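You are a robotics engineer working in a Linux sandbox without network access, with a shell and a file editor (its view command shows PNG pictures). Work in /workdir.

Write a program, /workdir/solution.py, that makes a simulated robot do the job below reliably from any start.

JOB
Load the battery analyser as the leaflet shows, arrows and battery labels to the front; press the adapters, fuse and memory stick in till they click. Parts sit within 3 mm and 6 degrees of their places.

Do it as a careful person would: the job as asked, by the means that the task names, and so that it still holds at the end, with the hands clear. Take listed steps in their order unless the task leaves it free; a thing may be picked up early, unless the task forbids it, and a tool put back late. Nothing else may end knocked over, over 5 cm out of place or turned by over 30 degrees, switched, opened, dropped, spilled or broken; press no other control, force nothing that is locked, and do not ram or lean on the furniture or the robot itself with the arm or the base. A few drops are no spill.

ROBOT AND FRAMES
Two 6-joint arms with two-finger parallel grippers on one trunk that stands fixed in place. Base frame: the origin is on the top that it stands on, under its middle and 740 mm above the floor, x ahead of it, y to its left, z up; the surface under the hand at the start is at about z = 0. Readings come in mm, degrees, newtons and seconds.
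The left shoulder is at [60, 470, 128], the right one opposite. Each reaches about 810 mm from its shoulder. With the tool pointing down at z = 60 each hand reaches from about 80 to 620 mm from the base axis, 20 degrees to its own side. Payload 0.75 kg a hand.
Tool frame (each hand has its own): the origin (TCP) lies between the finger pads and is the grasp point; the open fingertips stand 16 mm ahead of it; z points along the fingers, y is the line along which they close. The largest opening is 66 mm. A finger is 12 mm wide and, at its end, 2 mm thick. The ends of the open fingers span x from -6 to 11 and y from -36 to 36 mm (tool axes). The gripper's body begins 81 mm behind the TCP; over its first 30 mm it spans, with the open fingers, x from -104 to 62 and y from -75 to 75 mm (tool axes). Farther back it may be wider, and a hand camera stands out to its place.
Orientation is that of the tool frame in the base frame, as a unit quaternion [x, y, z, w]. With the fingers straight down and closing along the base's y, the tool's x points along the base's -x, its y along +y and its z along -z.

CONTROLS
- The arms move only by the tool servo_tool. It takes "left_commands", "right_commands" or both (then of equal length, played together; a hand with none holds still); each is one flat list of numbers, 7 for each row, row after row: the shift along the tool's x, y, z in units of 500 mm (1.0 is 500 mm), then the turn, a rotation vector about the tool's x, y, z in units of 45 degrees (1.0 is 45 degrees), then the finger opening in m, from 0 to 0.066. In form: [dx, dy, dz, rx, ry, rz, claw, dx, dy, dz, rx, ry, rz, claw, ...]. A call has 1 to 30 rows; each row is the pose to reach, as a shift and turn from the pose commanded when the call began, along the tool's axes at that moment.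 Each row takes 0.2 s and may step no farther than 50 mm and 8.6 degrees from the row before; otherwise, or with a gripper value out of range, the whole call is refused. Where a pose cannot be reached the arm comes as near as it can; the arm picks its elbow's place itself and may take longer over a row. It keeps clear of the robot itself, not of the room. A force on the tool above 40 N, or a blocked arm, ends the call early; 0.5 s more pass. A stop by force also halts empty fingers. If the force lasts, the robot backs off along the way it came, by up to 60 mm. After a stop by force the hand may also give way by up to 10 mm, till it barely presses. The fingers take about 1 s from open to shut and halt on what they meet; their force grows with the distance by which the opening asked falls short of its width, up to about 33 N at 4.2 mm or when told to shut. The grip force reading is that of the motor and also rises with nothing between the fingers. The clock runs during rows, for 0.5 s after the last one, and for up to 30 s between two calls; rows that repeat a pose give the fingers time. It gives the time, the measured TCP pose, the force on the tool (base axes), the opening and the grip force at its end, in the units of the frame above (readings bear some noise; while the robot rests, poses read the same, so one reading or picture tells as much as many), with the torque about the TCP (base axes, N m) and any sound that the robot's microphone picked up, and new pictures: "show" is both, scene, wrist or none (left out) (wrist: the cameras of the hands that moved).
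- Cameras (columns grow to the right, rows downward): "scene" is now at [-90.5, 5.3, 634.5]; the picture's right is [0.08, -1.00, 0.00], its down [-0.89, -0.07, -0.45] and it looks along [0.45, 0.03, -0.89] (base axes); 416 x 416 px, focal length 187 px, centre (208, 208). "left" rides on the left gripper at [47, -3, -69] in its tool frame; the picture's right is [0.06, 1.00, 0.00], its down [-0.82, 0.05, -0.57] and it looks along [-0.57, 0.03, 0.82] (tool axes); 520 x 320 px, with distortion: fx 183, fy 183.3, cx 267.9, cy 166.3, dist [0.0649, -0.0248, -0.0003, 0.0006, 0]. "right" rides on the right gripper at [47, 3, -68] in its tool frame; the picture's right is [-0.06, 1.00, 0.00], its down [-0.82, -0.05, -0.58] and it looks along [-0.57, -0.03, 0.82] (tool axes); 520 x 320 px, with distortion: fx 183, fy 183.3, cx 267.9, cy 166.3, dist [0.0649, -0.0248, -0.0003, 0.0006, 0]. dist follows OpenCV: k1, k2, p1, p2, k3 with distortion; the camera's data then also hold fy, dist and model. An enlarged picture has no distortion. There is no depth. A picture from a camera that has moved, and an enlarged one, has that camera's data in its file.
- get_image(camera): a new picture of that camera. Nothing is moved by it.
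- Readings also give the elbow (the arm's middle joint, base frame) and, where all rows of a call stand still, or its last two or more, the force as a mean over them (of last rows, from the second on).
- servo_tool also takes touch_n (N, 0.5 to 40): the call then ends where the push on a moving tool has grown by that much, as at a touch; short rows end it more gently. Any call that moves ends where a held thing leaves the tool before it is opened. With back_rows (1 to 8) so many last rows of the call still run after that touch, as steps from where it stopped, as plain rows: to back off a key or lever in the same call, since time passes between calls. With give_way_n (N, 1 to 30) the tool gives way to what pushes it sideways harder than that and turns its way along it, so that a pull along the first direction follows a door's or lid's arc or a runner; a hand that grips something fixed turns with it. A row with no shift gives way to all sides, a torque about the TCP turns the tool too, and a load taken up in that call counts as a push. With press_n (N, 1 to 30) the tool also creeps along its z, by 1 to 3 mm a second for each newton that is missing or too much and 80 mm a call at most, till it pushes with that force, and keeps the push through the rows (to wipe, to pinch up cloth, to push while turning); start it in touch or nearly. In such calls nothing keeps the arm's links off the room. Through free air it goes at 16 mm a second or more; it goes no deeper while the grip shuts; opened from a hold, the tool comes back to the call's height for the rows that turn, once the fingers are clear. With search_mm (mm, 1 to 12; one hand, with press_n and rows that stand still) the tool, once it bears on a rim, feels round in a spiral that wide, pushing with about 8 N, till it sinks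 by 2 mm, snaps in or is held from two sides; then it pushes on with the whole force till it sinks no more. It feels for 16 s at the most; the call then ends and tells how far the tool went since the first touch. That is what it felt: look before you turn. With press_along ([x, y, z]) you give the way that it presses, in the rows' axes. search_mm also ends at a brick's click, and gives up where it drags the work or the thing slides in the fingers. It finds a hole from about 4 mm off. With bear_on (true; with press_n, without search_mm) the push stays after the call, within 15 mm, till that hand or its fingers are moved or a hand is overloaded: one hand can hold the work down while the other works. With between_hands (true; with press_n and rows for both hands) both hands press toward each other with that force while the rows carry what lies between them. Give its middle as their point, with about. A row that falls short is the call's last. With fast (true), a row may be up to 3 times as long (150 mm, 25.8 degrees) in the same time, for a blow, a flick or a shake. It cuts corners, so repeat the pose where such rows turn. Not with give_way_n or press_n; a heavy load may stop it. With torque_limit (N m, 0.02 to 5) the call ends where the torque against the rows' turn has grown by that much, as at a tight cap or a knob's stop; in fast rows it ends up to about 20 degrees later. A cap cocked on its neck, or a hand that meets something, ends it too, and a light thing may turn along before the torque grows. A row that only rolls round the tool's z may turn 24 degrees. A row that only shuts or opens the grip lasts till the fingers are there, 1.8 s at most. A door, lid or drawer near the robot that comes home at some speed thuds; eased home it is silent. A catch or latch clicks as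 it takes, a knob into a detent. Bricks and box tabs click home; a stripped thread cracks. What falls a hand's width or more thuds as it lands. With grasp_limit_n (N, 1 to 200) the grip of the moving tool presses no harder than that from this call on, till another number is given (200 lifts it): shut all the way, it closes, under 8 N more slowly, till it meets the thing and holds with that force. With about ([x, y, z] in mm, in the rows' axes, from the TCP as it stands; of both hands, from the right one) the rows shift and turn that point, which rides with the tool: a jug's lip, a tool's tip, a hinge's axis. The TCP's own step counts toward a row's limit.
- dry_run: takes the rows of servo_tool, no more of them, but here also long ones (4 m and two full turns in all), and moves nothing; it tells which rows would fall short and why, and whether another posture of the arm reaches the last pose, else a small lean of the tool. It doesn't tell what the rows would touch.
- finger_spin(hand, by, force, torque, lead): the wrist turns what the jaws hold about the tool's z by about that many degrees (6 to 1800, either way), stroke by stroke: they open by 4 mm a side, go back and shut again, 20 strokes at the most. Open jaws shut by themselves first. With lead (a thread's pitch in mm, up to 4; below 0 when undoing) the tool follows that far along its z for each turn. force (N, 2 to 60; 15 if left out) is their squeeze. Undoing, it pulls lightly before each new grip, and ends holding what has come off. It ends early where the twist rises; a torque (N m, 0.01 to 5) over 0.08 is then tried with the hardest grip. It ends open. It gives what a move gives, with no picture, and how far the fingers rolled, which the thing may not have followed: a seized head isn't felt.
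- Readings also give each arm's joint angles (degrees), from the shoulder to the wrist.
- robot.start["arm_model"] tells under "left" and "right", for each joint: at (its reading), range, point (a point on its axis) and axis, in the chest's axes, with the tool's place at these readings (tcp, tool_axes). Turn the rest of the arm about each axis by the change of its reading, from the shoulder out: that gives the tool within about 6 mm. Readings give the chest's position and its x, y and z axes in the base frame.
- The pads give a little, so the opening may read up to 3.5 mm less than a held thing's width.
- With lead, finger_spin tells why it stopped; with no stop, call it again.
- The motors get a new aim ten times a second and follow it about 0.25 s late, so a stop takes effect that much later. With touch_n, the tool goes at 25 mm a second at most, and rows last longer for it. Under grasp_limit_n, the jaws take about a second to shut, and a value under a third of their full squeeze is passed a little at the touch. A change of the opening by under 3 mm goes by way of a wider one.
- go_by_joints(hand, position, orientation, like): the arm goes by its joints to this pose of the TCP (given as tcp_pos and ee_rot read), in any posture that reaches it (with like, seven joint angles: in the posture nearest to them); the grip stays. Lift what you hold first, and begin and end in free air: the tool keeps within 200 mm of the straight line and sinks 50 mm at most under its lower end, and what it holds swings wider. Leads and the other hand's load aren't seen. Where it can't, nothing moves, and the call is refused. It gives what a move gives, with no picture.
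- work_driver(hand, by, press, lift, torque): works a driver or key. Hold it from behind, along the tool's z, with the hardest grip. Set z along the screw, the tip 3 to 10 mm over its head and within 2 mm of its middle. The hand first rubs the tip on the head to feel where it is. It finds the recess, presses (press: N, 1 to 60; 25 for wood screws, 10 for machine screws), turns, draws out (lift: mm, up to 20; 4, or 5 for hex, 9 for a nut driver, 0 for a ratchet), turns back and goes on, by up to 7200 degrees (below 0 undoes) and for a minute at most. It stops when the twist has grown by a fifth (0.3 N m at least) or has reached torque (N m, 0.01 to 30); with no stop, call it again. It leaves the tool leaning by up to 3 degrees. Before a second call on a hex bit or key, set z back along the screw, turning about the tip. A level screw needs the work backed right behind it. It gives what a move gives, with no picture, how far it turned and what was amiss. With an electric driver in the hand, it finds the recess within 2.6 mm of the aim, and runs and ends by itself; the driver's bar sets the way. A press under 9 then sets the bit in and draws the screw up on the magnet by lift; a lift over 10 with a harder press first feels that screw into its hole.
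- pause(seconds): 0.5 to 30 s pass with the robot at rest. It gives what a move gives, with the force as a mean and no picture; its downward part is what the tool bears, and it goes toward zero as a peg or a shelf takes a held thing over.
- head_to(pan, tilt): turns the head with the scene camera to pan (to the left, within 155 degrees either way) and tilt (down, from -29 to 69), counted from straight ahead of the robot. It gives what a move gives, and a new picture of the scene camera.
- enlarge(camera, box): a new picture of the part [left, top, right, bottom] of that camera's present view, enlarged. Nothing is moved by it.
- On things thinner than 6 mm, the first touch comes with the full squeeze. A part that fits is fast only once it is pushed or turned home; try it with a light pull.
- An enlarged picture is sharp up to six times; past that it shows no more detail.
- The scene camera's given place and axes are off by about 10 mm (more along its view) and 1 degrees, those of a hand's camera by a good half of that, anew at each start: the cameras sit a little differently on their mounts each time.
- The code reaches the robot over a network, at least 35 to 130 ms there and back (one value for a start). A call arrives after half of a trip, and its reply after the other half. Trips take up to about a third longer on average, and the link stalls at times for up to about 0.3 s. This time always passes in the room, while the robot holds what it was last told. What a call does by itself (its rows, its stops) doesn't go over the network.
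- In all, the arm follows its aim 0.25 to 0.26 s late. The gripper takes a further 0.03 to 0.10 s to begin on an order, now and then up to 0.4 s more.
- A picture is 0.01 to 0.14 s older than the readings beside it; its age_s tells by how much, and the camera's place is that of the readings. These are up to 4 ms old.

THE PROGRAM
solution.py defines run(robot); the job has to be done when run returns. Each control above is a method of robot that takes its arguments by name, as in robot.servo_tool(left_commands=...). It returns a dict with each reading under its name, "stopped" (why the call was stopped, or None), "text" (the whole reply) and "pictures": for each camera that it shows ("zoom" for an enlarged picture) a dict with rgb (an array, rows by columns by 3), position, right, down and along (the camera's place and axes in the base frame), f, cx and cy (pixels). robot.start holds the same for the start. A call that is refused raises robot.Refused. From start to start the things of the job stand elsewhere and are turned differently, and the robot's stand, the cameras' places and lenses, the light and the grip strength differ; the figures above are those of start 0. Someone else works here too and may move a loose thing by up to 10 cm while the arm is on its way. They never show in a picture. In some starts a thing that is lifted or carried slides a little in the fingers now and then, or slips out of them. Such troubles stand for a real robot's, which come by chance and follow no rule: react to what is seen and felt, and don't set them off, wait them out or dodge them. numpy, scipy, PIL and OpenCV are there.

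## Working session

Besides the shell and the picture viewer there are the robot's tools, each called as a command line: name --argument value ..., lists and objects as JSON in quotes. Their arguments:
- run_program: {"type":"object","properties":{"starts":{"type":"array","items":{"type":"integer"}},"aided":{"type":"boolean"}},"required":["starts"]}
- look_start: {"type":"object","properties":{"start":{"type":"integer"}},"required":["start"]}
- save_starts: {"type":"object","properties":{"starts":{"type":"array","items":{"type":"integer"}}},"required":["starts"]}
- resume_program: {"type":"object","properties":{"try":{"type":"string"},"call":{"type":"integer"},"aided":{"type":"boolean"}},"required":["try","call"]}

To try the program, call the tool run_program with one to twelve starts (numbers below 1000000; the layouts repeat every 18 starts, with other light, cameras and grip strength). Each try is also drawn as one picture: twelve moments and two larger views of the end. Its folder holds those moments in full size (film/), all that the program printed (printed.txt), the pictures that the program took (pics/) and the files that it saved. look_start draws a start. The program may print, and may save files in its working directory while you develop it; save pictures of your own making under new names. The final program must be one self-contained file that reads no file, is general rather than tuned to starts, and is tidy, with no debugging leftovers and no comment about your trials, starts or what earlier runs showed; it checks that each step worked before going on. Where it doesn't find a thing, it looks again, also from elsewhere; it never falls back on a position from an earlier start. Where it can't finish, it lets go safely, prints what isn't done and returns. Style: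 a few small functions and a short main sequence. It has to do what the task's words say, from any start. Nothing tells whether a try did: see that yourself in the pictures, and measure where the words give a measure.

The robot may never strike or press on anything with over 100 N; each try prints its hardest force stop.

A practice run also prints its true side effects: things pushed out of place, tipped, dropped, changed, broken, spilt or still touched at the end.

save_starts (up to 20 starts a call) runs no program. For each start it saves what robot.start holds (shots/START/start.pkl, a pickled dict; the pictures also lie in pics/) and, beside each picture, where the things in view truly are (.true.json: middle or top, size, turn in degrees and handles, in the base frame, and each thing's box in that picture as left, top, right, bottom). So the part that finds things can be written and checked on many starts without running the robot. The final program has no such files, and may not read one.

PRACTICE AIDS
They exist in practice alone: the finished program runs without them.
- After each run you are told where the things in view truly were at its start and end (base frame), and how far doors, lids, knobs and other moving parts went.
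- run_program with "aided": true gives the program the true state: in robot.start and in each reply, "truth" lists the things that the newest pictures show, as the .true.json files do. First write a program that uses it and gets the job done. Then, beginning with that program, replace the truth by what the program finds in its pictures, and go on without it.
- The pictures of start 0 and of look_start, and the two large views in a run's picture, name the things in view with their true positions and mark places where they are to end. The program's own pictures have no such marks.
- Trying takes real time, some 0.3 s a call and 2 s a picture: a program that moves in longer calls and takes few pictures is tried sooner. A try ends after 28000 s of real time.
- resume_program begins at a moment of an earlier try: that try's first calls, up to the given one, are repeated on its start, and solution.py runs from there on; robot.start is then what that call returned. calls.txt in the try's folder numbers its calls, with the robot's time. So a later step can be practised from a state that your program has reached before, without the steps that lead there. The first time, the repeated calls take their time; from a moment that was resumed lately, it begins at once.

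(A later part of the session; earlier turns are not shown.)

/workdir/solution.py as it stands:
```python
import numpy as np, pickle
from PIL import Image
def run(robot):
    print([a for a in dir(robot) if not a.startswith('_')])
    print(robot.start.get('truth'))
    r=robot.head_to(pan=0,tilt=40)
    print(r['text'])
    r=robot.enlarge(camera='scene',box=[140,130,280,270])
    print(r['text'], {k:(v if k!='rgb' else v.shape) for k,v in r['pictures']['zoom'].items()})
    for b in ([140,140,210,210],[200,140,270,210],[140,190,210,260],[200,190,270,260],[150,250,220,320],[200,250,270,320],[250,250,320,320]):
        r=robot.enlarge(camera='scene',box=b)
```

View /workdir/view/a.png

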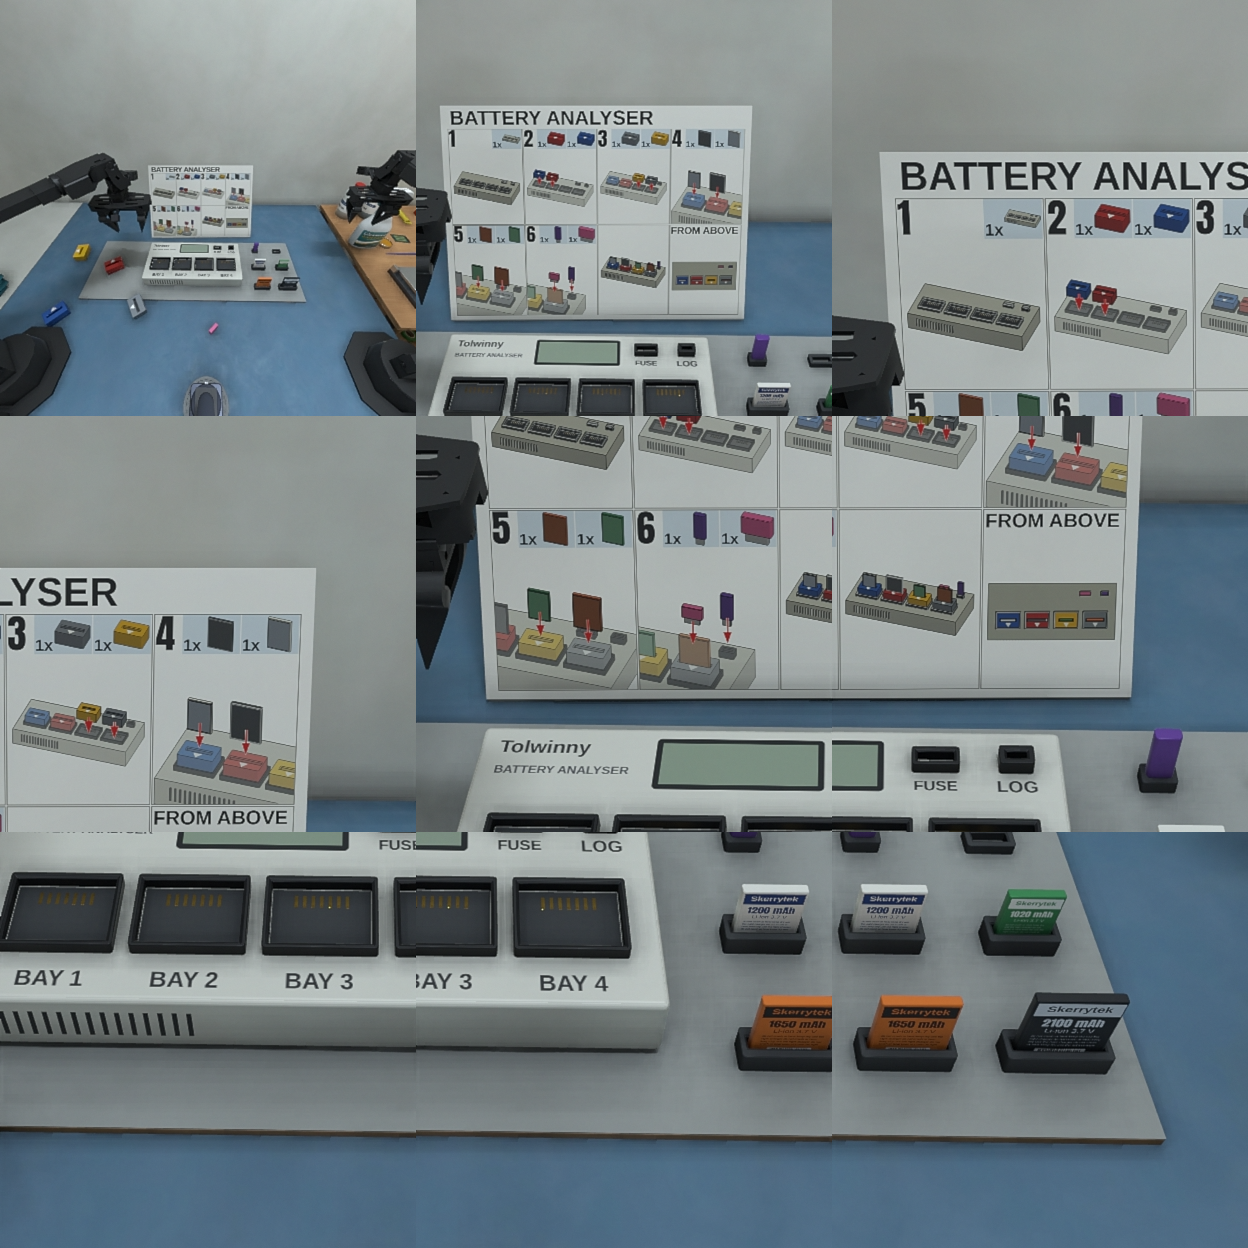

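View /workdir/runs/003_start2/film.png

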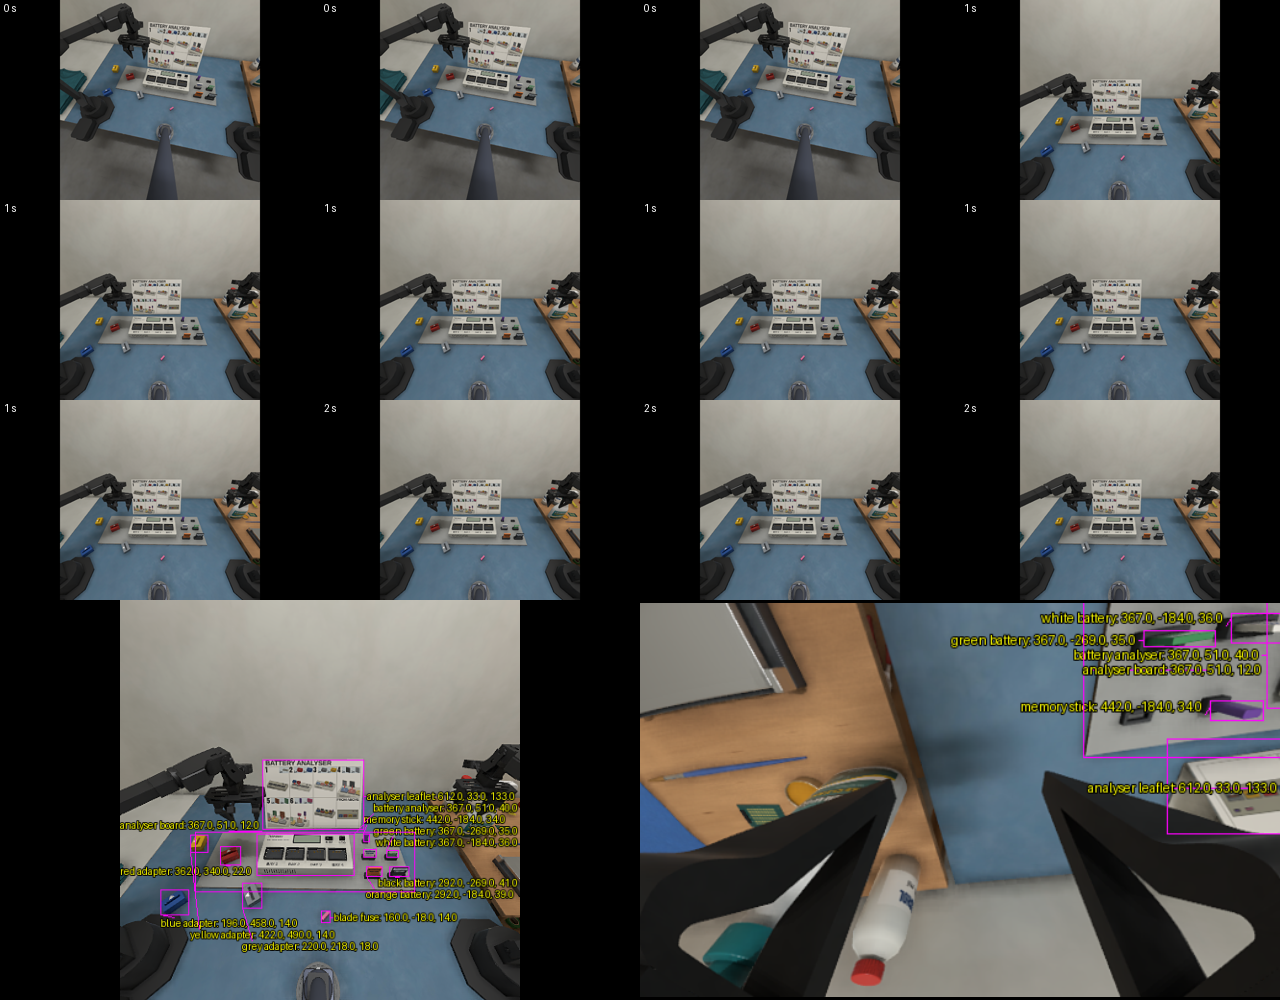

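```bash
cd /workdir; mkdir -p dev; cat > dev/base.py <<'E'
import numpy as np, pickle, json
from scipy.spatial.transform import Rotation as Rot
DOWN=np.diag([-1.,1,-1])
def rz(d): return Rot.from_euler('z',d,degrees=True).as_matrix()
def rx(d): return Rot.from_euler('x',d,degrees=True).as_matrix()
def ry(d): return Rot.from_euler('y',d,degrees=True).as_matrix()
class Arm:
    def __init__(s,robot,side):
        s.robot=robot; s.side=side; s.claw=0.066; s.read(robot.start)
    def read(s,r):
        s.r=r
        s.p=np.array(r[s.side+'_tcp_pos'],float); s.R=Rot.from_quat(r[s.side+'_ee_rot']).as_matrix()
        s.f=np.array(r[s.side+'_force']); s.w=r[s.side+'_grip_width']
        return r
    def rel(s,dp,dR=np.eye(3),claw=None,step=30,hold=0,**kw):
        if claw is not None: s.claw=claw
        d=s.R.T@np.array(dp,float); w=Rot.from_matrix(s.R.T@dR@s.R).as_rotvec(degrees=True)
        n=int(max(1,np.ceil(np.linalg.norm(d)/step),np.ceil(np.linalg.norm(w)/8)))
        rows=[]
        for i in list(range(1,n+1))+[n]*hold: rows+=list(d*i/n/500)+list(w*i/n/45)+[s.claw]
        return s.read(s.robot.servo_tool(**{s.side+'_commands':[float(x) for x in rows]},**kw))
    def go(s,p,R=None,n=1,**kw):
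        for i in range(n):
            r=s.rel(np.array(p)-s.p,np.eye(3) if R is None else R@s.R.T,**kw)
        return r
    def st(s): return f"{s.side} t={s.r['time_s']} p={s.p} rot={np.round(Rot.from_matrix(s.R@DOWN.T).as_rotvec(degrees=True),2)} f={s.f} w={s.w} stop={s.r['stopped']}"
def proj(pic,P):
    d=np.array(P,float)-pic['position']
    z=d@pic['along']; x=d@pic['right']/z; y=d@pic['down']/z
    if 'dist' in pic:
        k1,k2,p1,p2,k3=pic['dist']; r2=x*x+y*y; g=1+k1*r2+k2*r2*r2
        x,y=x*g+2*p1*x*y+p2*(r2+2*x*x),y*g+p1*(r2+2*y*y)+2*p2*x*y
    return np.array([pic['cx']+pic['f']*x,pic['cy']+pic.get('fy',pic['f'])*y])
E
cat dev/base.py > solution.py; cat >> solution.py <<'E'
def run(robot):
    T={t['name']:t for t in robot.start['truth']}
    L=Arm(robot,'left'); R=Arm(robot,'right')
    L.go([330,420,280],DOWN); R.go([330,-420,280],DOWN)
    print(L.st(),R.st())
    r=robot.head_to(pan=0,tilt=55)
    pic=r['pictures']['scene']
    u,v=proj(pic,np.array(T['analyser leaflet']['centre'])+[-30,0,0])
    h=pic['f']*0.33
    robot.enlarge(camera='scene',box=[int(u-h),int(v-h),int(u+h),int(v+h)])
    u,v=proj(pic,np.array(T['battery analyser']['centre'])+[0,-260,0])
    robot.enlarge(camera='scene',box=[int(u-35),int(v-35),int(u+35),int(v+35)])
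    u,v=proj(pic,np.array(T['blade fuse']['centre']))
    robot.enlarge(camera='scene',box=[int(u-35),int(v-35),int(u+35),int(v+35)])
E
```

```text
(no output)
```

run_program --starts '[0,1,3,4,5,8,13,14,16,17,18,1000]' --aided true

```text
start 0: the program ran to its end; ended at 6 s after 6 calls; force stops 0; side effects: none; picture: runs/004_start0/film.png
truly, at the start (base frame, mm): white battery middle [317.0, -234.0, 36.0], turned -90.0 degrees; black battery middle [242.0, -319.0, 41.0], turned -90.0 degrees; green battery middle [317.0, -319.0, 35.0], turned -90.0 degrees; orange battery middle [242.0, -234.0, 39.0], turned -90.0 degrees; blue adapter middle [86.0, 76.0, 14.0], turned 77.0 degrees; red adapter middle [247.0, 254.0, 22.0], turned -40.0 degrees; yellow adapter middle [194.0, 357.0, 22.0], turned -142.0 degrees; grey adapter middle [310.0, 425.0, 14.0], turned -169.0 degrees; memory stick middle [392.0, -234.0, 34.0], turned -90.0 degrees; blade fuse middle [464.0, -331.0, 5.0], turned -92.0 degrees; battery analyser middle [317.0, 1.0, 40.0], turned -90.0 degrees; analyser board middle [317.0, 1.0, 12.0], turned -90.0 degrees; analyser leaflet middle [556.0, 27.0, 133.0], turned -92.0 degrees
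truly, at the end (base frame, mm): white battery middle [317.0, -234.0, 36.0], turned -90.0 degrees; black battery middle [242.0, -319.0, 41.0], turned -90.0 degrees; green battery middle [317.0, -319.0, 35.0], turned -90.0 degrees; orange battery middle [242.0, -234.0, 39.0], turned -90.0 degrees; blue adapter middle [86.0, 76.0, 14.0], turned 77.0 degrees; red adapter middle [247.0, 254.0, 22.0], turned -40.0 degrees; yellow adapter middle [194.0, 357.0, 22.0], turned -142.0 degrees; grey adapter middle [310.0, 425.0, 14.0], turned -169.0 degrees; memory stick middle [392.0, -234.0, 34.0], turned -90.0 degrees; blade fuse middle [464.0, -331.0, 5.0], turned -92.0 degrees
left t=3.4 p=[331.2 421.8 276.8] rot=[-0.57  0.46  0.11] f=[ 7.8 -1.5  3.1] w=66.2 stop=None right t=5.1 p=[ 332.7 -420.3  278.3] rot=[ 0.23  0.23 -0.23] f=[8.7 1.5 3.8] w=66.1 stop=None

start 1: the program ran to its end; ended at 7 s after 6 calls; force stops 0; side effects: none; picture: runs/004_start1/film.png
truly, at the start (base frame, mm): white battery middle [267.0, -184.0, 36.0], turned -90.0 degrees; black battery middle [192.0, -269.0, 41.0], turned -90.0 degrees; green battery middle [267.0, -269.0, 35.0], turned -90.0 degrees; orange battery middle [192.0, -184.0, 39.0], turned -90.0 degrees; blue adapter middle [288.0, 361.0, 22.0], turned 33.0 degrees; red adapter middle [18.0, 270.0, 14.0], turned -68.0 degrees; yellow adapter middle [240.0, 476.0, 14.0], turned 154.0 degrees; grey adapter middle [392.0, 393.0, 21.0], turned 34.0 degrees; memory stick middle [342.0, -184.0, 34.0], turned -90.0 degrees; blade fuse middle [423.0, -340.0, 14.0], turned -161.0 degrees; battery analyser middle [267.0, 51.0, 40.0], turned -90.0 degrees; analyser leaflet middle [522.0, 32.0, 133.0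], turned -92.0 degrees; analyser board middle [267.0, 51.0, 12.0], turned -90.0 degrees
truly, at the end (base frame, mm): white battery middle [267.0, -184.0, 36.0], turned -90.0 degrees; black battery middle [192.0, -269.0, 41.0], turned -90.0 degrees; green battery middle [267.0, -269.0, 35.0], turned -90.0 degrees; orange battery middle [192.0, -184.0, 39.0], turned -90.0 degrees; blue adapter middle [288.0, 361.0, 22.0], turned 33.0 degrees; red adapter middle [18.0, 270.0, 14.0], turned -68.0 degrees; yellow adapter middle [240.0, 476.0, 14.0], turned 154.0 degrees; grey adapter middle [392.0, 393.0, 21.0], turned 34.0 degrees; memory stick middle [342.0, -184.0, 34.0], turned -90.0 degrees; blade fuse middle [423.0, -340.0, 14.0], turned -161.0 degrees; battery analyser middle [267.0, 51.0, 40.0], turned -90.0 degrees
left t=2.4 p=[332.  419.9 278.6] rot=[-0.46  0.23  0.23] f=[ 7.  -1.2  3. ] w=66.0 stop=None right t=5.4 p=[ 332.2 -421.1  278. ] rot=[ 0.8   0.34 -0.34] f=[9.7 1.3 4.5] w=65.9 stop=None

start 3: the program ran to its end; ended at 7 s after 6 calls; force stops 0; side effects: none; picture: runs/004_start3/film.png
truly, at the start (base frame, mm): white battery middle [317.0, -234.0, 36.0], turned -90.0 degrees; black battery middle [242.0, -319.0, 41.0], turned -90.0 degrees; green battery middle [317.0, -319.0, 35.0], turned -90.0 degrees; orange battery middle [242.0, -234.0, 39.0], turned -90.0 degrees; blue adapter middle [329.0, 328.0, 22.0], turned -109.0 degrees; red adapter middle [130.0, 275.0, 14.0], turned 153.0 degrees; yellow adapter middle [112.0, 159.0, 14.0], turned 98.0 degrees; grey adapter middle [428.0, 336.0, 22.0], turned 161.0 degrees; memory stick middle [392.0, -234.0, 34.0], turned -90.0 degrees; blade fuse middle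 [141.0, -181.0, 14.0], turned -141.0 degrees; battery analyser middle [317.0, 1.0, 40.0], turned -90.0 degrees; analyser board middle [317.0, 1.0, 12.0], turned -90.0 degrees; analyser leaflet middle [560.0, -2.0, 133.0], turned -88.0 degrees
truly, at the end (base frame, mm): white battery middle [317.0, -234.0, 36.0], turned -90.0 degrees; black battery middle [242.0, -319.0, 41.0], turned -90.0 degrees; green battery middle [317.0, -319.0, 35.0], turned -90.0 degrees; orange battery middle [242.0, -234.0, 39.0], turned -90.0 degrees; blue adapter middle [329.0, 328.0, 22.0], turned -109.0 degrees; red adapter middle [130.0, 275.0, 14.0], turned 153.0 degrees; yellow adapter middle [112.0, 159.0, 14.0], turned 98.0 degrees; grey adapter middle [428.0, 336.0, 22.0], turned 161.0 degrees; memory stick middle [392.0, -234.0, 34.0], turned -90.0 degrees; blade fuse middle [141.0, -181.0, 14.0], turned -141.0 degrees
left t=3.0 p=[331.  420.5 277.6] rot=[-1.03 -0.11  0.23] f=[ 9.  -1.9  5.5] w=66.1 stop=None right t=5.5 p=[ 333.2 -419.9  278.2] rot=[0.46 0.23 0.  ] f=[9.7 1.7 5.2] w=66.0 stop=None

start 4: the program ran to its end; ended at 7 s after 6 calls; force stops 0; side effects: none; picture: runs/004_start4/film.png
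truly, at the start (base frame, mm): white battery middle [217.0, -234.0, 36.0], turned -90.0 degrees; black battery middle [142.0, -319.0, 41.0], turned -90.0 degrees; green battery middle [217.0, -319.0, 35.0], turned -90.0 degrees; orange battery middle [142.0, -234.0, 39.0], turned -90.0 degrees; blue adapter middle [351.0, 323.0, 20.0], turned -66.0 degrees; red adapter middle [207.0, 387.0, 19.0], turned -8.0 degrees; yellow adapter middle [151.0, 264.0, 22.0], turned -46.0 degrees; grey adapter middle [88.0, 162.0, 20.0], turned 65.0 degrees; memory stick middle [292.0, -234.0, 34.0], turned -90.0 degrees; blade fuse middle [80.0, -256.0, 5.0], turned 79.0 degrees; analyser leaflet middle [469.0, -33.0, 133.0], turned -88.0 degrees; battery analyser middle [217.0, 1.0, 40.0], turned -90.0 degrees; analyser board middle [217.0, 1.0, 12.0], turned -90.0 degrees
truly, at the end (base frame, mm): white battery middle [217.0, -234.0, 36.0], turned -90.0 degrees; black battery middle [142.0, -319.0, 41.0], turned -90.0 degrees; green battery middle [217.0, -319.0, 35.0], turned -90.0 degrees; orange battery middle [142.0, -234.0, 39.0], turned -90.0 degrees; blue adapter middle [351.0, 323.0, 20.0], turned -66.0 degrees; red adapter middle [207.0, 387.0, 19.0], turned -8.0 degrees; yellow adapter middle [151.0, 264.0, 22.0], turned -46.0 degrees; grey adapter middle [88.0, 162.0, 20.0], turned 65.0 degrees; memory stick middle [292.0, -234.0, 34.0], turned -90.0 degrees; blade fuse middle [80.0, -256.0, 5.0], turned 79.0 degrees
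left t=3.0 p=[330.5 420.3 280.3] rot=[-0.34  0.11  0.23] f=[ 8.6 -1.3  4.2] w=66.0 stop=None right t=5.4 p=[ 332.8 -419.6  280.8] rot=[ 0.34  0.34 -0.11] f=[9.8 1.9 6.8] w=65.9 stop=None

start 5: the program ran to its end; ended at 6 s after 6 calls; force stops 0; side effects: none; picture: runs/004_start5/film.png
truly, at the start (base frame, mm): white battery middle [317.0, -234.0, 36.0], turned -90.0 degrees; black battery middle [242.0, -319.0, 41.0], turned -90.0 degrees; green battery middle [317.0, -319.0, 35.0], turned -90.0 degrees; orange battery middle [242.0, -234.0, 39.0], turned -90.0 degrees; blue adapter middle [377.0, 391.0, 19.0], turned 132.0 degrees; red adapter middle [208.0, 130.0, 22.0], turned -93.0 degrees; yellow adapter middle [262.0, 325.0, 22.0], turned -139.0 degrees; grey adapter middle [289.0, 412.0, 14.0], turned 45.0 degrees; memory stick middle [392.0, -234.0, 34.0], turned -90.0 degrees; blade fuse middle [282.0, -445.0, 14.0], turned 124.0 degrees; battery analyser middle [317.0, 1.0, 40.0], turned -90.0 degrees; analyser board middle [317.0, 1.0, 12.0], turned -90.0 degrees; analyser leaflet middle [573.0, 25.0, 133.0], turned -91.0 degrees
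truly, at the end (base frame, mm): white battery middle [317.0, -234.0, 36.0], turned -90.0 degrees; black battery middle [242.0, -319.0, 41.0], turned -90.0 degrees; green battery middle [317.0, -319.0, 35.0], turned -90.0 degrees; orange battery middle [242.0, -234.0, 39.0], turned -90.0 degrees; blue adapter middle [377.0, 391.0, 19.0], turned 132.0 degrees; red adapter middle [208.0, 130.0, 22.0], turned -93.0 degrees; yellow adapter middle [262.0, 325.0, 22.0], turned -139.0 degrees; grey adapter middle [289.0, 412.0, 14.0], turned 45.0 degrees; memory stick middle [392.0, -234.0, 34.0], turned -90.0 degrees; blade fuse middle [282.0, -445.0, 14.0], turned 124.0 degrees
left t=2.6 p=[332.9 419.5 277.5] rot=[-0.46  0.23  0.23] f=[ 9.8 -2.   3.5] w=65.9 stop=None right t=4.9 p=[ 330.8 -418.5  278.2] rot=[0.57 0.23 0.  ] f=[8.7 1.5 3.7] w=66.1 stop=None

start 8: the program ran to its end; ended at 7 s after 6 calls; force stops 0; side effects: none; picture: runs/004_start8/film.png
truly, at the start (base frame, mm): white battery middle [317.0, -184.0, 36.0], turned -90.0 degrees; black battery middle [242.0, -269.0, 41.0], turned -90.0 degrees; green battery middle [317.0, -269.0, 35.0], turned -90.0 degrees; orange battery middle [242.0, -184.0, 39.0], turned -90.0 degrees; blue adapter middle [181.0, 203.0, 19.0], turned -85.0 degrees; red adapter middle [313.0, 295.0, 22.0], turned -104.0 degrees; yellow adapter middle [170.0, 278.0, 18.0], turned 158.0 degrees; grey adapter middle [389.0, 415.0, 22.0], turned -136.0 degrees; memory stick middle [392.0, -184.0, 34.0], turned -90.0 degrees; blade fuse middle [425.0, -204.0, 22.0], turned 167.0 degrees; battery analyser middle [317.0, 51.0, 40.0], turned -90.0 degrees; analyser board middle [317.0, 51.0, 12.0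], turned -90.0 degrees; analyser leaflet middle [557.0, 51.0, 133.0], turned -90.0 degrees
truly, at the end (base frame, mm): white battery middle [317.0, -184.0, 36.0], turned -90.0 degrees; black battery middle [242.0, -269.0, 41.0], turned -90.0 degrees; green battery middle [317.0, -269.0, 35.0], turned -90.0 degrees; orange battery middle [242.0, -184.0, 39.0], turned -90.0 degrees; blue adapter middle [181.0, 203.0, 19.0], turned -85.0 degrees; red adapter middle [313.0, 295.0, 22.0], turned -104.0 degrees; yellow adapter middle [170.0, 278.0, 18.0], turned 158.0 degrees; grey adapter middle [389.0, 415.0, 22.0], turned -136.0 degrees; memory stick middle [392.0, -184.0, 34.0], turned -90.0 degrees; blade fuse middle [425.0, -204.0, 22.0], turned 167.0 degrees; battery analyser middle [317.0, 51.0, 40.0], turned -90.0 degrees
left t=2.8 p=[330.1 419.5 277.3] rot=[-0.57 -0.11  0.11] f=[ 8.8 -0.9  3.5] w=66.0 stop=None right t=5.2 p=[ 333.3 -420.5  278.5] rot=[ 0.34  0.23 -0.23] f=[10.6  2.   3.6] w=66.1 stop=None

start 13: the program ran to its end; ended at 7 s after 6 calls; force stops 0; side effects: none; picture: runs/004_start13/film.png
truly, at the start (base frame, mm): white battery middle [367.0, -184.0, 36.0], turned -90.0 degrees; black battery middle [292.0, -269.0, 41.0], turned -90.0 degrees; green battery middle [367.0, -269.0, 35.0], turned -90.0 degrees; orange battery middle [292.0, -184.0, 39.0], turned -90.0 degrees; blue adapter middle [239.0, 210.0, 20.0], turned 2.0 degrees; red adapter middle [228.0, 359.0, 19.0], turned -64.0 degrees; yellow adapter middle [362.0, 276.0, 22.0], turned -66.0 degrees; grey adapter middle [454.0, 313.0, 22.0], turned -152.0 degrees; memory stick middle [442.0, -184.0, 34.0], turned -90.0 degrees; blade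 fuse middle [484.0, -16.0, 22.0], turned -54.0 degrees; battery analyser middle [367.0, 51.0, 40.0], turned -90.0 degrees; analyser board middle [367.0, 51.0, 12.0], turned -90.0 degrees; analyser leaflet middle [613.0, 76.0, 133.0], turned -91.0 degrees
truly, at the end (base frame, mm): white battery middle [367.0, -184.0, 36.0], turned -90.0 degrees; black battery middle [292.0, -269.0, 41.0], turned -90.0 degrees; green battery middle [367.0, -269.0, 35.0], turned -90.0 degrees; orange battery middle [292.0, -184.0, 39.0], turned -90.0 degrees; blue adapter middle [239.0, 210.0, 20.0], turned 2.0 degrees; red adapter middle [228.0, 359.0, 19.0], turned -64.0 degrees; yellow adapter middle [362.0, 276.0, 22.0], turned -66.0 degrees; grey adapter middle [454.0, 313.0, 22.0], turned -152.0 degrees; memory stick middle [442.0, -184.0, 34.0], turned -90.0 degrees; blade fuse middle [484.0, -16.0, 22.0], turned -54.0 degrees; battery analyser middle [367.0, 51.0, 40.0], turned -90.0 degrees
left t=2.8 p=[332.8 420.5 279.1] rot=[-0.46  0.11  0.11] f=[10.1 -2.2  5.6] w=66.0 stop=None right t=5.2 p=[ 332.7 -419.7  277.9] rot=[0.34 0.46 0.  ] f=[8.4 0.2 5.7] w=66.1 stop=None

start 14: the program ran to its end; ended at 6 s after 6 calls; force stops 0; side effects: none; picture: runs/004_start14/film.png
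truly, at the start (base frame, mm): white battery middle [367.0, -184.0, 36.0], turned -90.0 degrees; black battery middle [292.0, -269.0, 41.0], turned -90.0 degrees; green battery middle [367.0, -269.0, 35.0], turned -90.0 degrees; orange battery middle [292.0, -184.0, 39.0], turned -90.0 degrees; blue adapter middle [276.0, 448.0, 18.0], turned 17.0 degrees; red adapter middle [430.0, 385.0, 22.0], turned -37.0 degrees; yellow adapter middle [93.0, 115.0, 14.0], turned -116.0 degrees; grey adapter middle [465.0, 266.0, 22.0], turned 100.0 degrees; memory stick middle [442.0, -184.0, 34.0], turned -90.0 degrees; blade fuse middle [508.0, -228.0, 5.0], turned -108.0 degrees; battery analyser middle [367.0, 51.0, 40.0], turned -90.0 degrees; analyser board middle [367.0, 51.0, 12.0], turned -90.0 degrees; analyser leaflet middle [610.0, 45.0, 133.0], turned -90.0 degrees
truly, at the end (base frame, mm): white battery middle [367.0, -184.0, 36.0], turned -90.0 degrees; black battery middle [292.0, -269.0, 41.0], turned -90.0 degrees; green battery middle [367.0, -269.0, 35.0], turned -90.0 degrees; orange battery middle [292.0, -184.0, 39.0], turned -90.0 degrees; blue adapter middle [276.0, 448.0, 18.0], turned 17.0 degrees; red adapter middle [430.0, 385.0, 22.0], turned -37.0 degrees; yellow adapter middle [93.0, 115.0, 14.0], turned -116.0 degrees; grey adapter middle [465.0, 266.0, 22.0], turned 100.0 degrees; memory stick middle [442.0, -184.0, 34.0], turned -90.0 degrees; blade fuse middle [508.0, -228.0, 5.0], turned -108.0 degrees; battery analyser middle [367.0, 51.0, 40.0], turned -90.0 degrees
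left t=2.5 p=[332.6 420.3 278.7] rot=[-0.34  0.46  0.11] f=[10.  -2.2  5.9] w=65.8 stop=None right t=4.8 p=[ 332.2 -417.9  277.9] rot=[ 0.57  0.   -0.11] f=[8.9 2.1 4. ] w=66.1 stop=None

start 16: the program ran to its end; ended at 7 s after 6 calls; force stops 0; side effects: none; picture: runs/004_start16/film.png
truly, at the start (base frame, mm): white battery middle [217.0, -234.0, 36.0], turned -90.0 degrees; black battery middle [142.0, -319.0, 41.0], turned -90.0 degrees; green battery middle [217.0, -319.0, 35.0], turned -90.0 degrees; orange battery middle [142.0, -234.0, 39.0], turned -90.0 degrees; blue adapter middle [102.0, 211.0, 22.0], turned -171.0 degrees; red adapter middle [227.0, 416.0, 14.0], turned -119.0 degrees; yellow adapter middle [219.0, 258.0, 22.0], turned -99.0 degrees; grey adapter middle [350.0, 303.0, 20.0], turned 29.0 degrees; memory stick middle [292.0, -234.0, 34.0], turned -90.0 degrees; blade fuse middle [-30.0, -181.0, 14.0], turned -84.0 degrees; battery analyser middle [217.0, 1.0, 40.0], turned -90.0 degrees; analyser leaflet middle [465.0, 5.0, 133.0], turned -90.0 degrees; analyser board middle [217.0, 1.0, 12.0], turned -90.0 degrees
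truly, at the end (base frame, mm): white battery middle [217.0, -234.0, 36.0], turned -90.0 degrees; black battery middle [142.0, -319.0, 41.0], turned -90.0 degrees; green battery middle [217.0, -319.0, 35.0], turned -90.0 degrees; orange battery middle [142.0, -234.0, 39.0], turned -90.0 degrees; blue adapter middle [102.0, 211.0, 22.0], turned -171.0 degrees; red adapter middle [227.0, 416.0, 14.0], turned -119.0 degrees; yellow adapter middle [219.0, 258.0, 22.0], turned -99.0 degrees; grey adapter middle [350.0, 303.0, 20.0], turned 29.0 degrees; memory stick middle [292.0, -234.0, 34.0], turned -90.0 degrees; blade fuse middle [-30.0, -181.0, 14.0], turned -84.0 degrees
left t=3.4 p=[331.5 420.  277.1] rot=[-0.92  0.34  0.34] f=[ 7.6 -0.8  1.9] w=65.9 stop=None right t=5.4 p=[ 329.6 -419.1  277.9] rot=[ 0.23  0.   -0.23] f=[8.5 0.8 2.9] w=66.2 stop=None

start 17: the program ran to its end; ended at 6 s after 6 calls; force stops 0; side effects: none; picture: runs/004_start17/film.png
truly, at the start (base frame, mm): white battery middle [217.0, -234.0, 36.0], turned -90.0 degrees; black battery middle [142.0, -319.0, 41.0], turned -90.0 degrees; green battery middle [217.0, -319.0, 35.0], turned -90.0 degrees; orange battery middle [142.0, -234.0, 39.0], turned -90.0 degrees; blue adapter middle [290.0, 211.0, 22.0], turned 103.0 degrees; red adapter middle [194.0, 293.0, 22.0], turned 71.0 degrees; yellow adapter middle [70.0, 153.0, 18.0], turned 155.0 degrees; grey adapter middle [325.0, 381.0, 20.0], turned -148.0 degrees; memory stick middle [292.0, -234.0, 34.0], turned -90.0 degrees; blade fuse middle [370.0, -306.0, 15.0], turned -174.0 degrees; battery analyser middle [217.0, 1.0, 40.0], turned -90.0 degrees; analyser leaflet middle [464.0, -27.0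, 133.0], turned -94.0 degrees; analyser board middle [217.0, 1.0, 12.0], turned -90.0 degrees
truly, at the end (base frame, mm): white battery middle [217.0, -234.0, 36.0], turned -90.0 degrees; black battery middle [142.0, -319.0, 41.0], turned -90.0 degrees; green battery middle [217.0, -319.0, 35.0], turned -90.0 degrees; orange battery middle [142.0, -234.0, 39.0], turned -90.0 degrees; blue adapter middle [290.0, 211.0, 22.0], turned 103.0 degrees; red adapter middle [194.0, 293.0, 22.0], turned 71.0 degrees; yellow adapter middle [70.0, 153.0, 18.0], turned 155.0 degrees; grey adapter middle [325.0, 381.0, 20.0], turned -148.0 degrees; memory stick middle [292.0, -234.0, 34.0], turned -90.0 degrees; blade fuse middle [370.0, -306.0, 15.0], turned -174.0 degrees
left t=3.4 p=[331.2 421.5 276.6] rot=[-0.92  0.11  0.11] f=[ 9.4 -2.2  4. ] w=66.0 stop=None right t=4.8 p=[ 333.3 -418.8  278.9] rot=[ 0.11  0.11 -0.23] f=[9.5 1.9 5. ] w=66.2 stop=None

start 18: the program ran to its end; ended at 7 s after 6 calls; force stops 0; side effects: none; picture: runs/004_start18/film.png
truly, at the start (base frame, mm): white battery middle [317.0, -234.0, 36.0], turned -90.0 degrees; black battery middle [242.0, -319.0, 41.0], turned -90.0 degrees; green battery middle [317.0, -319.0, 35.0], turned -90.0 degrees; orange battery middle [242.0, -234.0, 39.0], turned -90.0 degrees; blue adapter middle [86.0, 76.0, 14.0], turned 77.0 degrees; red adapter middle [247.0, 254.0, 22.0], turned -40.0 degrees; yellow adapter middle [193.0, 357.0, 22.0], turned -142.0 degrees; grey adapter middle [310.0, 425.0, 14.0], turned -169.0 degrees; memory stick middle [392.0, -234.0, 34.0], turned -90.0 degrees; blade fuse middle [464.0, -331.0, 5.0], turned -92.0 degrees; battery analyser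 middle [317.0, 1.0, 40.0], turned -90.0 degrees; analyser board middle [317.0, 1.0, 12.0], turned -90.0 degrees; analyser leaflet middle [556.0, 27.0, 133.0], turned -92.0 degrees
truly, at the end (base frame, mm): white battery middle [317.0, -234.0, 36.0], turned -90.0 degrees; black battery middle [242.0, -319.0, 41.0], turned -90.0 degrees; green battery middle [317.0, -319.0, 35.0], turned -90.0 degrees; orange battery middle [242.0, -234.0, 39.0], turned -90.0 degrees; blue adapter middle [86.0, 76.0, 14.0], turned 77.0 degrees; red adapter middle [247.0, 254.0, 22.0], turned -40.0 degrees; yellow adapter middle [193.0, 357.0, 22.0], turned -142.0 degrees; grey adapter middle [310.0, 425.0, 14.0], turned -169.0 degrees; memory stick middle [392.0, -234.0, 34.0], turned -90.0 degrees; blade fuse middle [464.0, -331.0, 5.0], turned -92.0 degrees
left t=3.0 p=[331.7 420.6 276.1] rot=[-0.8   0.11  0.11] f=[10.6 -2.7  4. ] w=66.2 stop=None right t=4.9 p=[ 332.2 -418.2  278.3] rot=[ 0.    0.23 -0.23] f=[6.9 2.2 1.1] w=66.1 stop=None

start 1000: the program ran to its end; ended at 6 s after 6 calls; force stops 0; side effects: none; picture: runs/004_start1000/film.png
truly, at the start (base frame, mm): white battery middle [317.0, -234.0, 36.0], turned -90.0 degrees; black battery middle [242.0, -319.0, 41.0], turned -90.0 degrees; green battery middle [317.0, -319.0, 35.0], turned -90.0 degrees; orange battery middle [242.0, -234.0, 39.0], turned -90.0 degrees; blue adapter middle [355.0, 245.0, 22.0], turned 165.0 degrees; red adapter middle [432.0, 324.0, 22.0], turned -29.0 degrees; yellow adapter middle [345.0, 369.0, 22.0], turned -121.0 degrees; grey adapter middle [167.0, 241.0, 18.0], turned 151.0 degrees; memory stick middle [392.0, -234.0, 34.0], turned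 -90.0 degrees; blade fuse middle [284.0, -392.0, 14.0], turned 144.0 degrees; battery analyser middle [317.0, 1.0, 40.0], turned -90.0 degrees; analyser board middle [317.0, 1.0, 12.0], turned -90.0 degrees; analyser leaflet middle [576.0, -23.0, 133.0], turned -92.0 degrees
truly, at the end (base frame, mm): white battery middle [317.0, -234.0, 36.0], turned -90.0 degrees; black battery middle [242.0, -319.0, 41.0], turned -90.0 degrees; green battery middle [317.0, -319.0, 35.0], turned -90.0 degrees; orange battery middle [242.0, -234.0, 39.0], turned -90.0 degrees; blue adapter middle [355.0, 245.0, 22.0], turned 165.0 degrees; red adapter middle [432.0, 324.0, 22.0], turned -29.0 degrees; yellow adapter middle [345.0, 369.0, 22.0], turned -121.0 degrees; grey adapter middle [167.0, 241.0, 18.0], turned 151.0 degrees; memory stick middle [392.0, -234.0, 34.0], turned -90.0 degrees; blade fuse middle [284.0, -392.0, 14.0], turned 144.0 degrees
left t=2.6 p=[331.4 419.2 278.7] rot=[-0.34  0.    0.11] f=[ 7.8 -1.5  4.7] w=66.2 stop=None right t=5.0 p=[ 329.7 -417.7  276.1] rot=[ 0.34  0.69 -0.11] f=[ 4.7  1.9 -0.8] w=66.1 stop=None
```

```bash
cd /workdir; cat > dev/mont.py <<'E'
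import sys
from PIL import Image, ImageDraw
def mont(fs,out,cols=4,size=None,label=True):
    ims=[Image.open(f).convert('RGB') if isinstance(f,str) else Image.fromarray(f) for f in fs]
    if size: ims=[i.resize((size,int(i.height*size/i.width)),Image.LANCZOS) for i in ims]
    w=max(i.width for i in ims); h=max(i.height for i in ims)
    W=Image.new('RGB',(w*min(cols,len(ims)),h*((len(ims)+cols-1)//cols)))
    for k,i in enumerate(ims):
        W.paste(i,(w*(k%cols),h*(k//cols)))
        if label and isinstance(fs[k],str): ImageDraw.Draw(W).text((w*(k%cols)+2,h*(k//cols)+2),fs[k].replace('runs/','').replace('/pics/',' ').replace('.png','')[-30:],fill=(255,255,0))
    W.save(out)
if __name__=='__main__':
    mont(sys.argv[4:],sys.argv[1],int(sys.argv[2]),int(sys.argv[3]) or None)
E
ls runs/004_start0/pics; python3 dev/mont.py view/a.png 4 380 runs/004_*/pics/002_zoom.png;  python3 dev/mont.py view/b.png 4 300 runs/004_*/pics/003_zoom.png; python3 - <<'E'
import sys,glob; sys.path.insert(0,'dev')
from mont import *
import numpy as np
mont([np.array(Image.open(f).crop((138,138,278,278)).resize((210,210),Image.LANCZOS)) for f in sorted(glob.glob('runs/004_*/pics/004_zoom.png'))],'view/c.png',6)
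E
```

```text
000_left.json
000_left.png
000_right.json
000_right.png
000_scene.json
000_scene.png
004_scene.json
004_scene.png
005_zoom.json
005_zoom.png
006_zoom.json
006_zoom.png
007_zoom.json
007_zoom.pngTraceback (most recent call last):
  File "/workdir/dev/mont.py", line 13, in <module>
    mont(sys.argv[4:],sys.argv[1],int(sys.argv[2]),int(sys.argv[3]) or None)
    ~~~~^^^^^^^^^^^^^^^^^^^^^^^^^^^^^^^^^^^^^^^^^^^^^^^^^^^^^^^^^^^^^^^^^^^^
  File "/workdir/dev/mont.py", line 4, in mont
    ims=[Image.open(f).convert('RGB') if isinstance(f,str) else Image.fromarray(f) for f in fs]
         ~~~~~~~~~~^^^
    fp = builtins.open(filename, "rb")
FileNotFoundError: [Errno 2] No such file or directory: 'runs/004_*/pics/002_zoom.png'
Traceback (most recent call last):
  File "/workdir/dev/mont.py", line 13, in <module>
    mont(sys.argv[4:],sys.argv[1],int(sys.argv[2]),int(sys.argv[3]) or None)
    ~~~~^^^^^^^^^^^^^^^^^^^^^^^^^^^^^^^^^^^^^^^^^^^^^^^^^^^^^^^^^^^^^^^^^^^^
  File "/workdir/dev/mont.py", line 4, in mont
    ims=[Image.open(f).convert('RGB') if isinstance(f,str) else Image.fromarray(f) for f in fs]
         ~~~~~~~~~~^^^
FileNotFoundError: [Errno 2] No such file or directory: 'runs/004_*/pics/003_zoom.png'
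```

View /workdir/view/a.png

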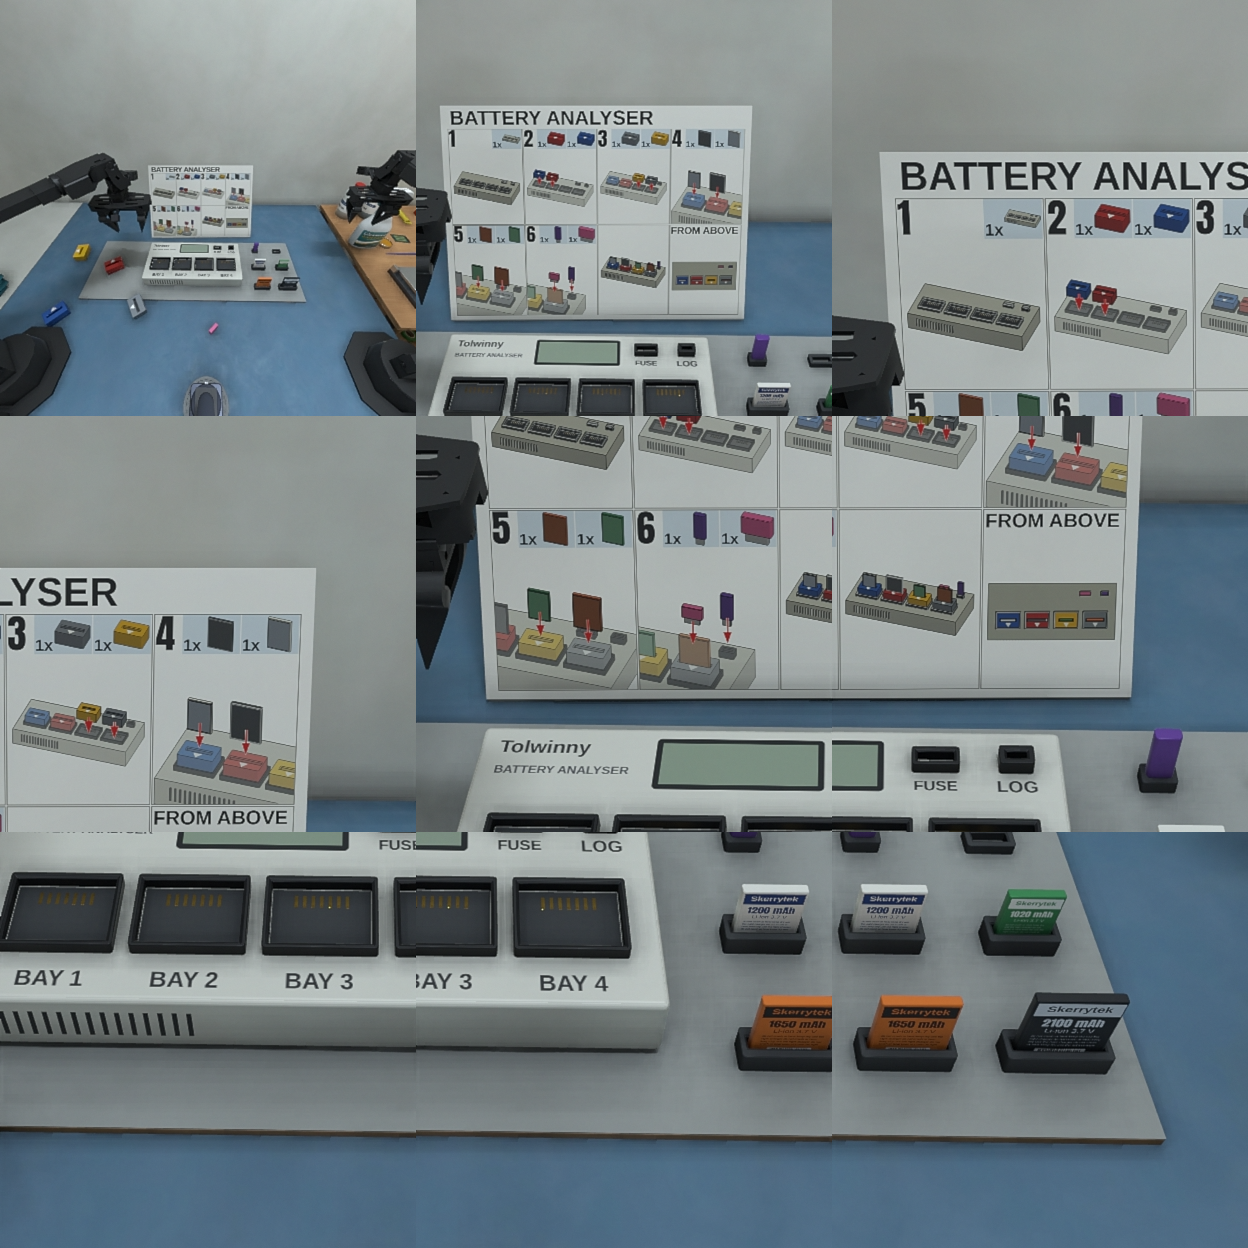

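View /workdir/view/b.png

```text
The path /workdir/view/b.png does not exist. Please provide a valid path.
```

View /workdir/view/c.png

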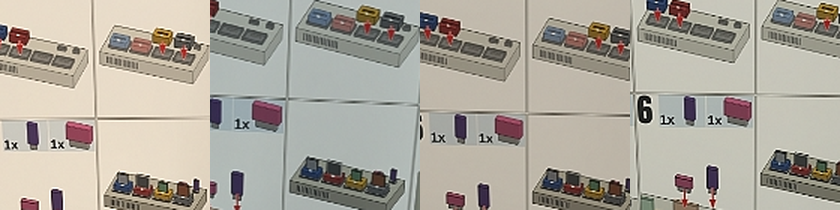

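```bash
cd /workdir; python3 - <<'E'
import sys,glob; sys.path.insert(0,'dev')
from mont import *
import numpy as np
Z=[sorted(glob.glob(d+'/pics/*_zoom.png')) for d in sorted(glob.glob('runs/004_*'))]
mont([np.array(Image.open(z[0]).crop((0,70,416,350))) for z in Z],'view/a.png',3)
mont([z[1] for z in Z],'view/b.png',6,220)
mont([np.array(Image.open(z[2]).crop((158,158,258,258)).resize((210,210),Image.LANCZOS)) for z in Z],'view/c.png',6)
E
```

```text
(no output)
```

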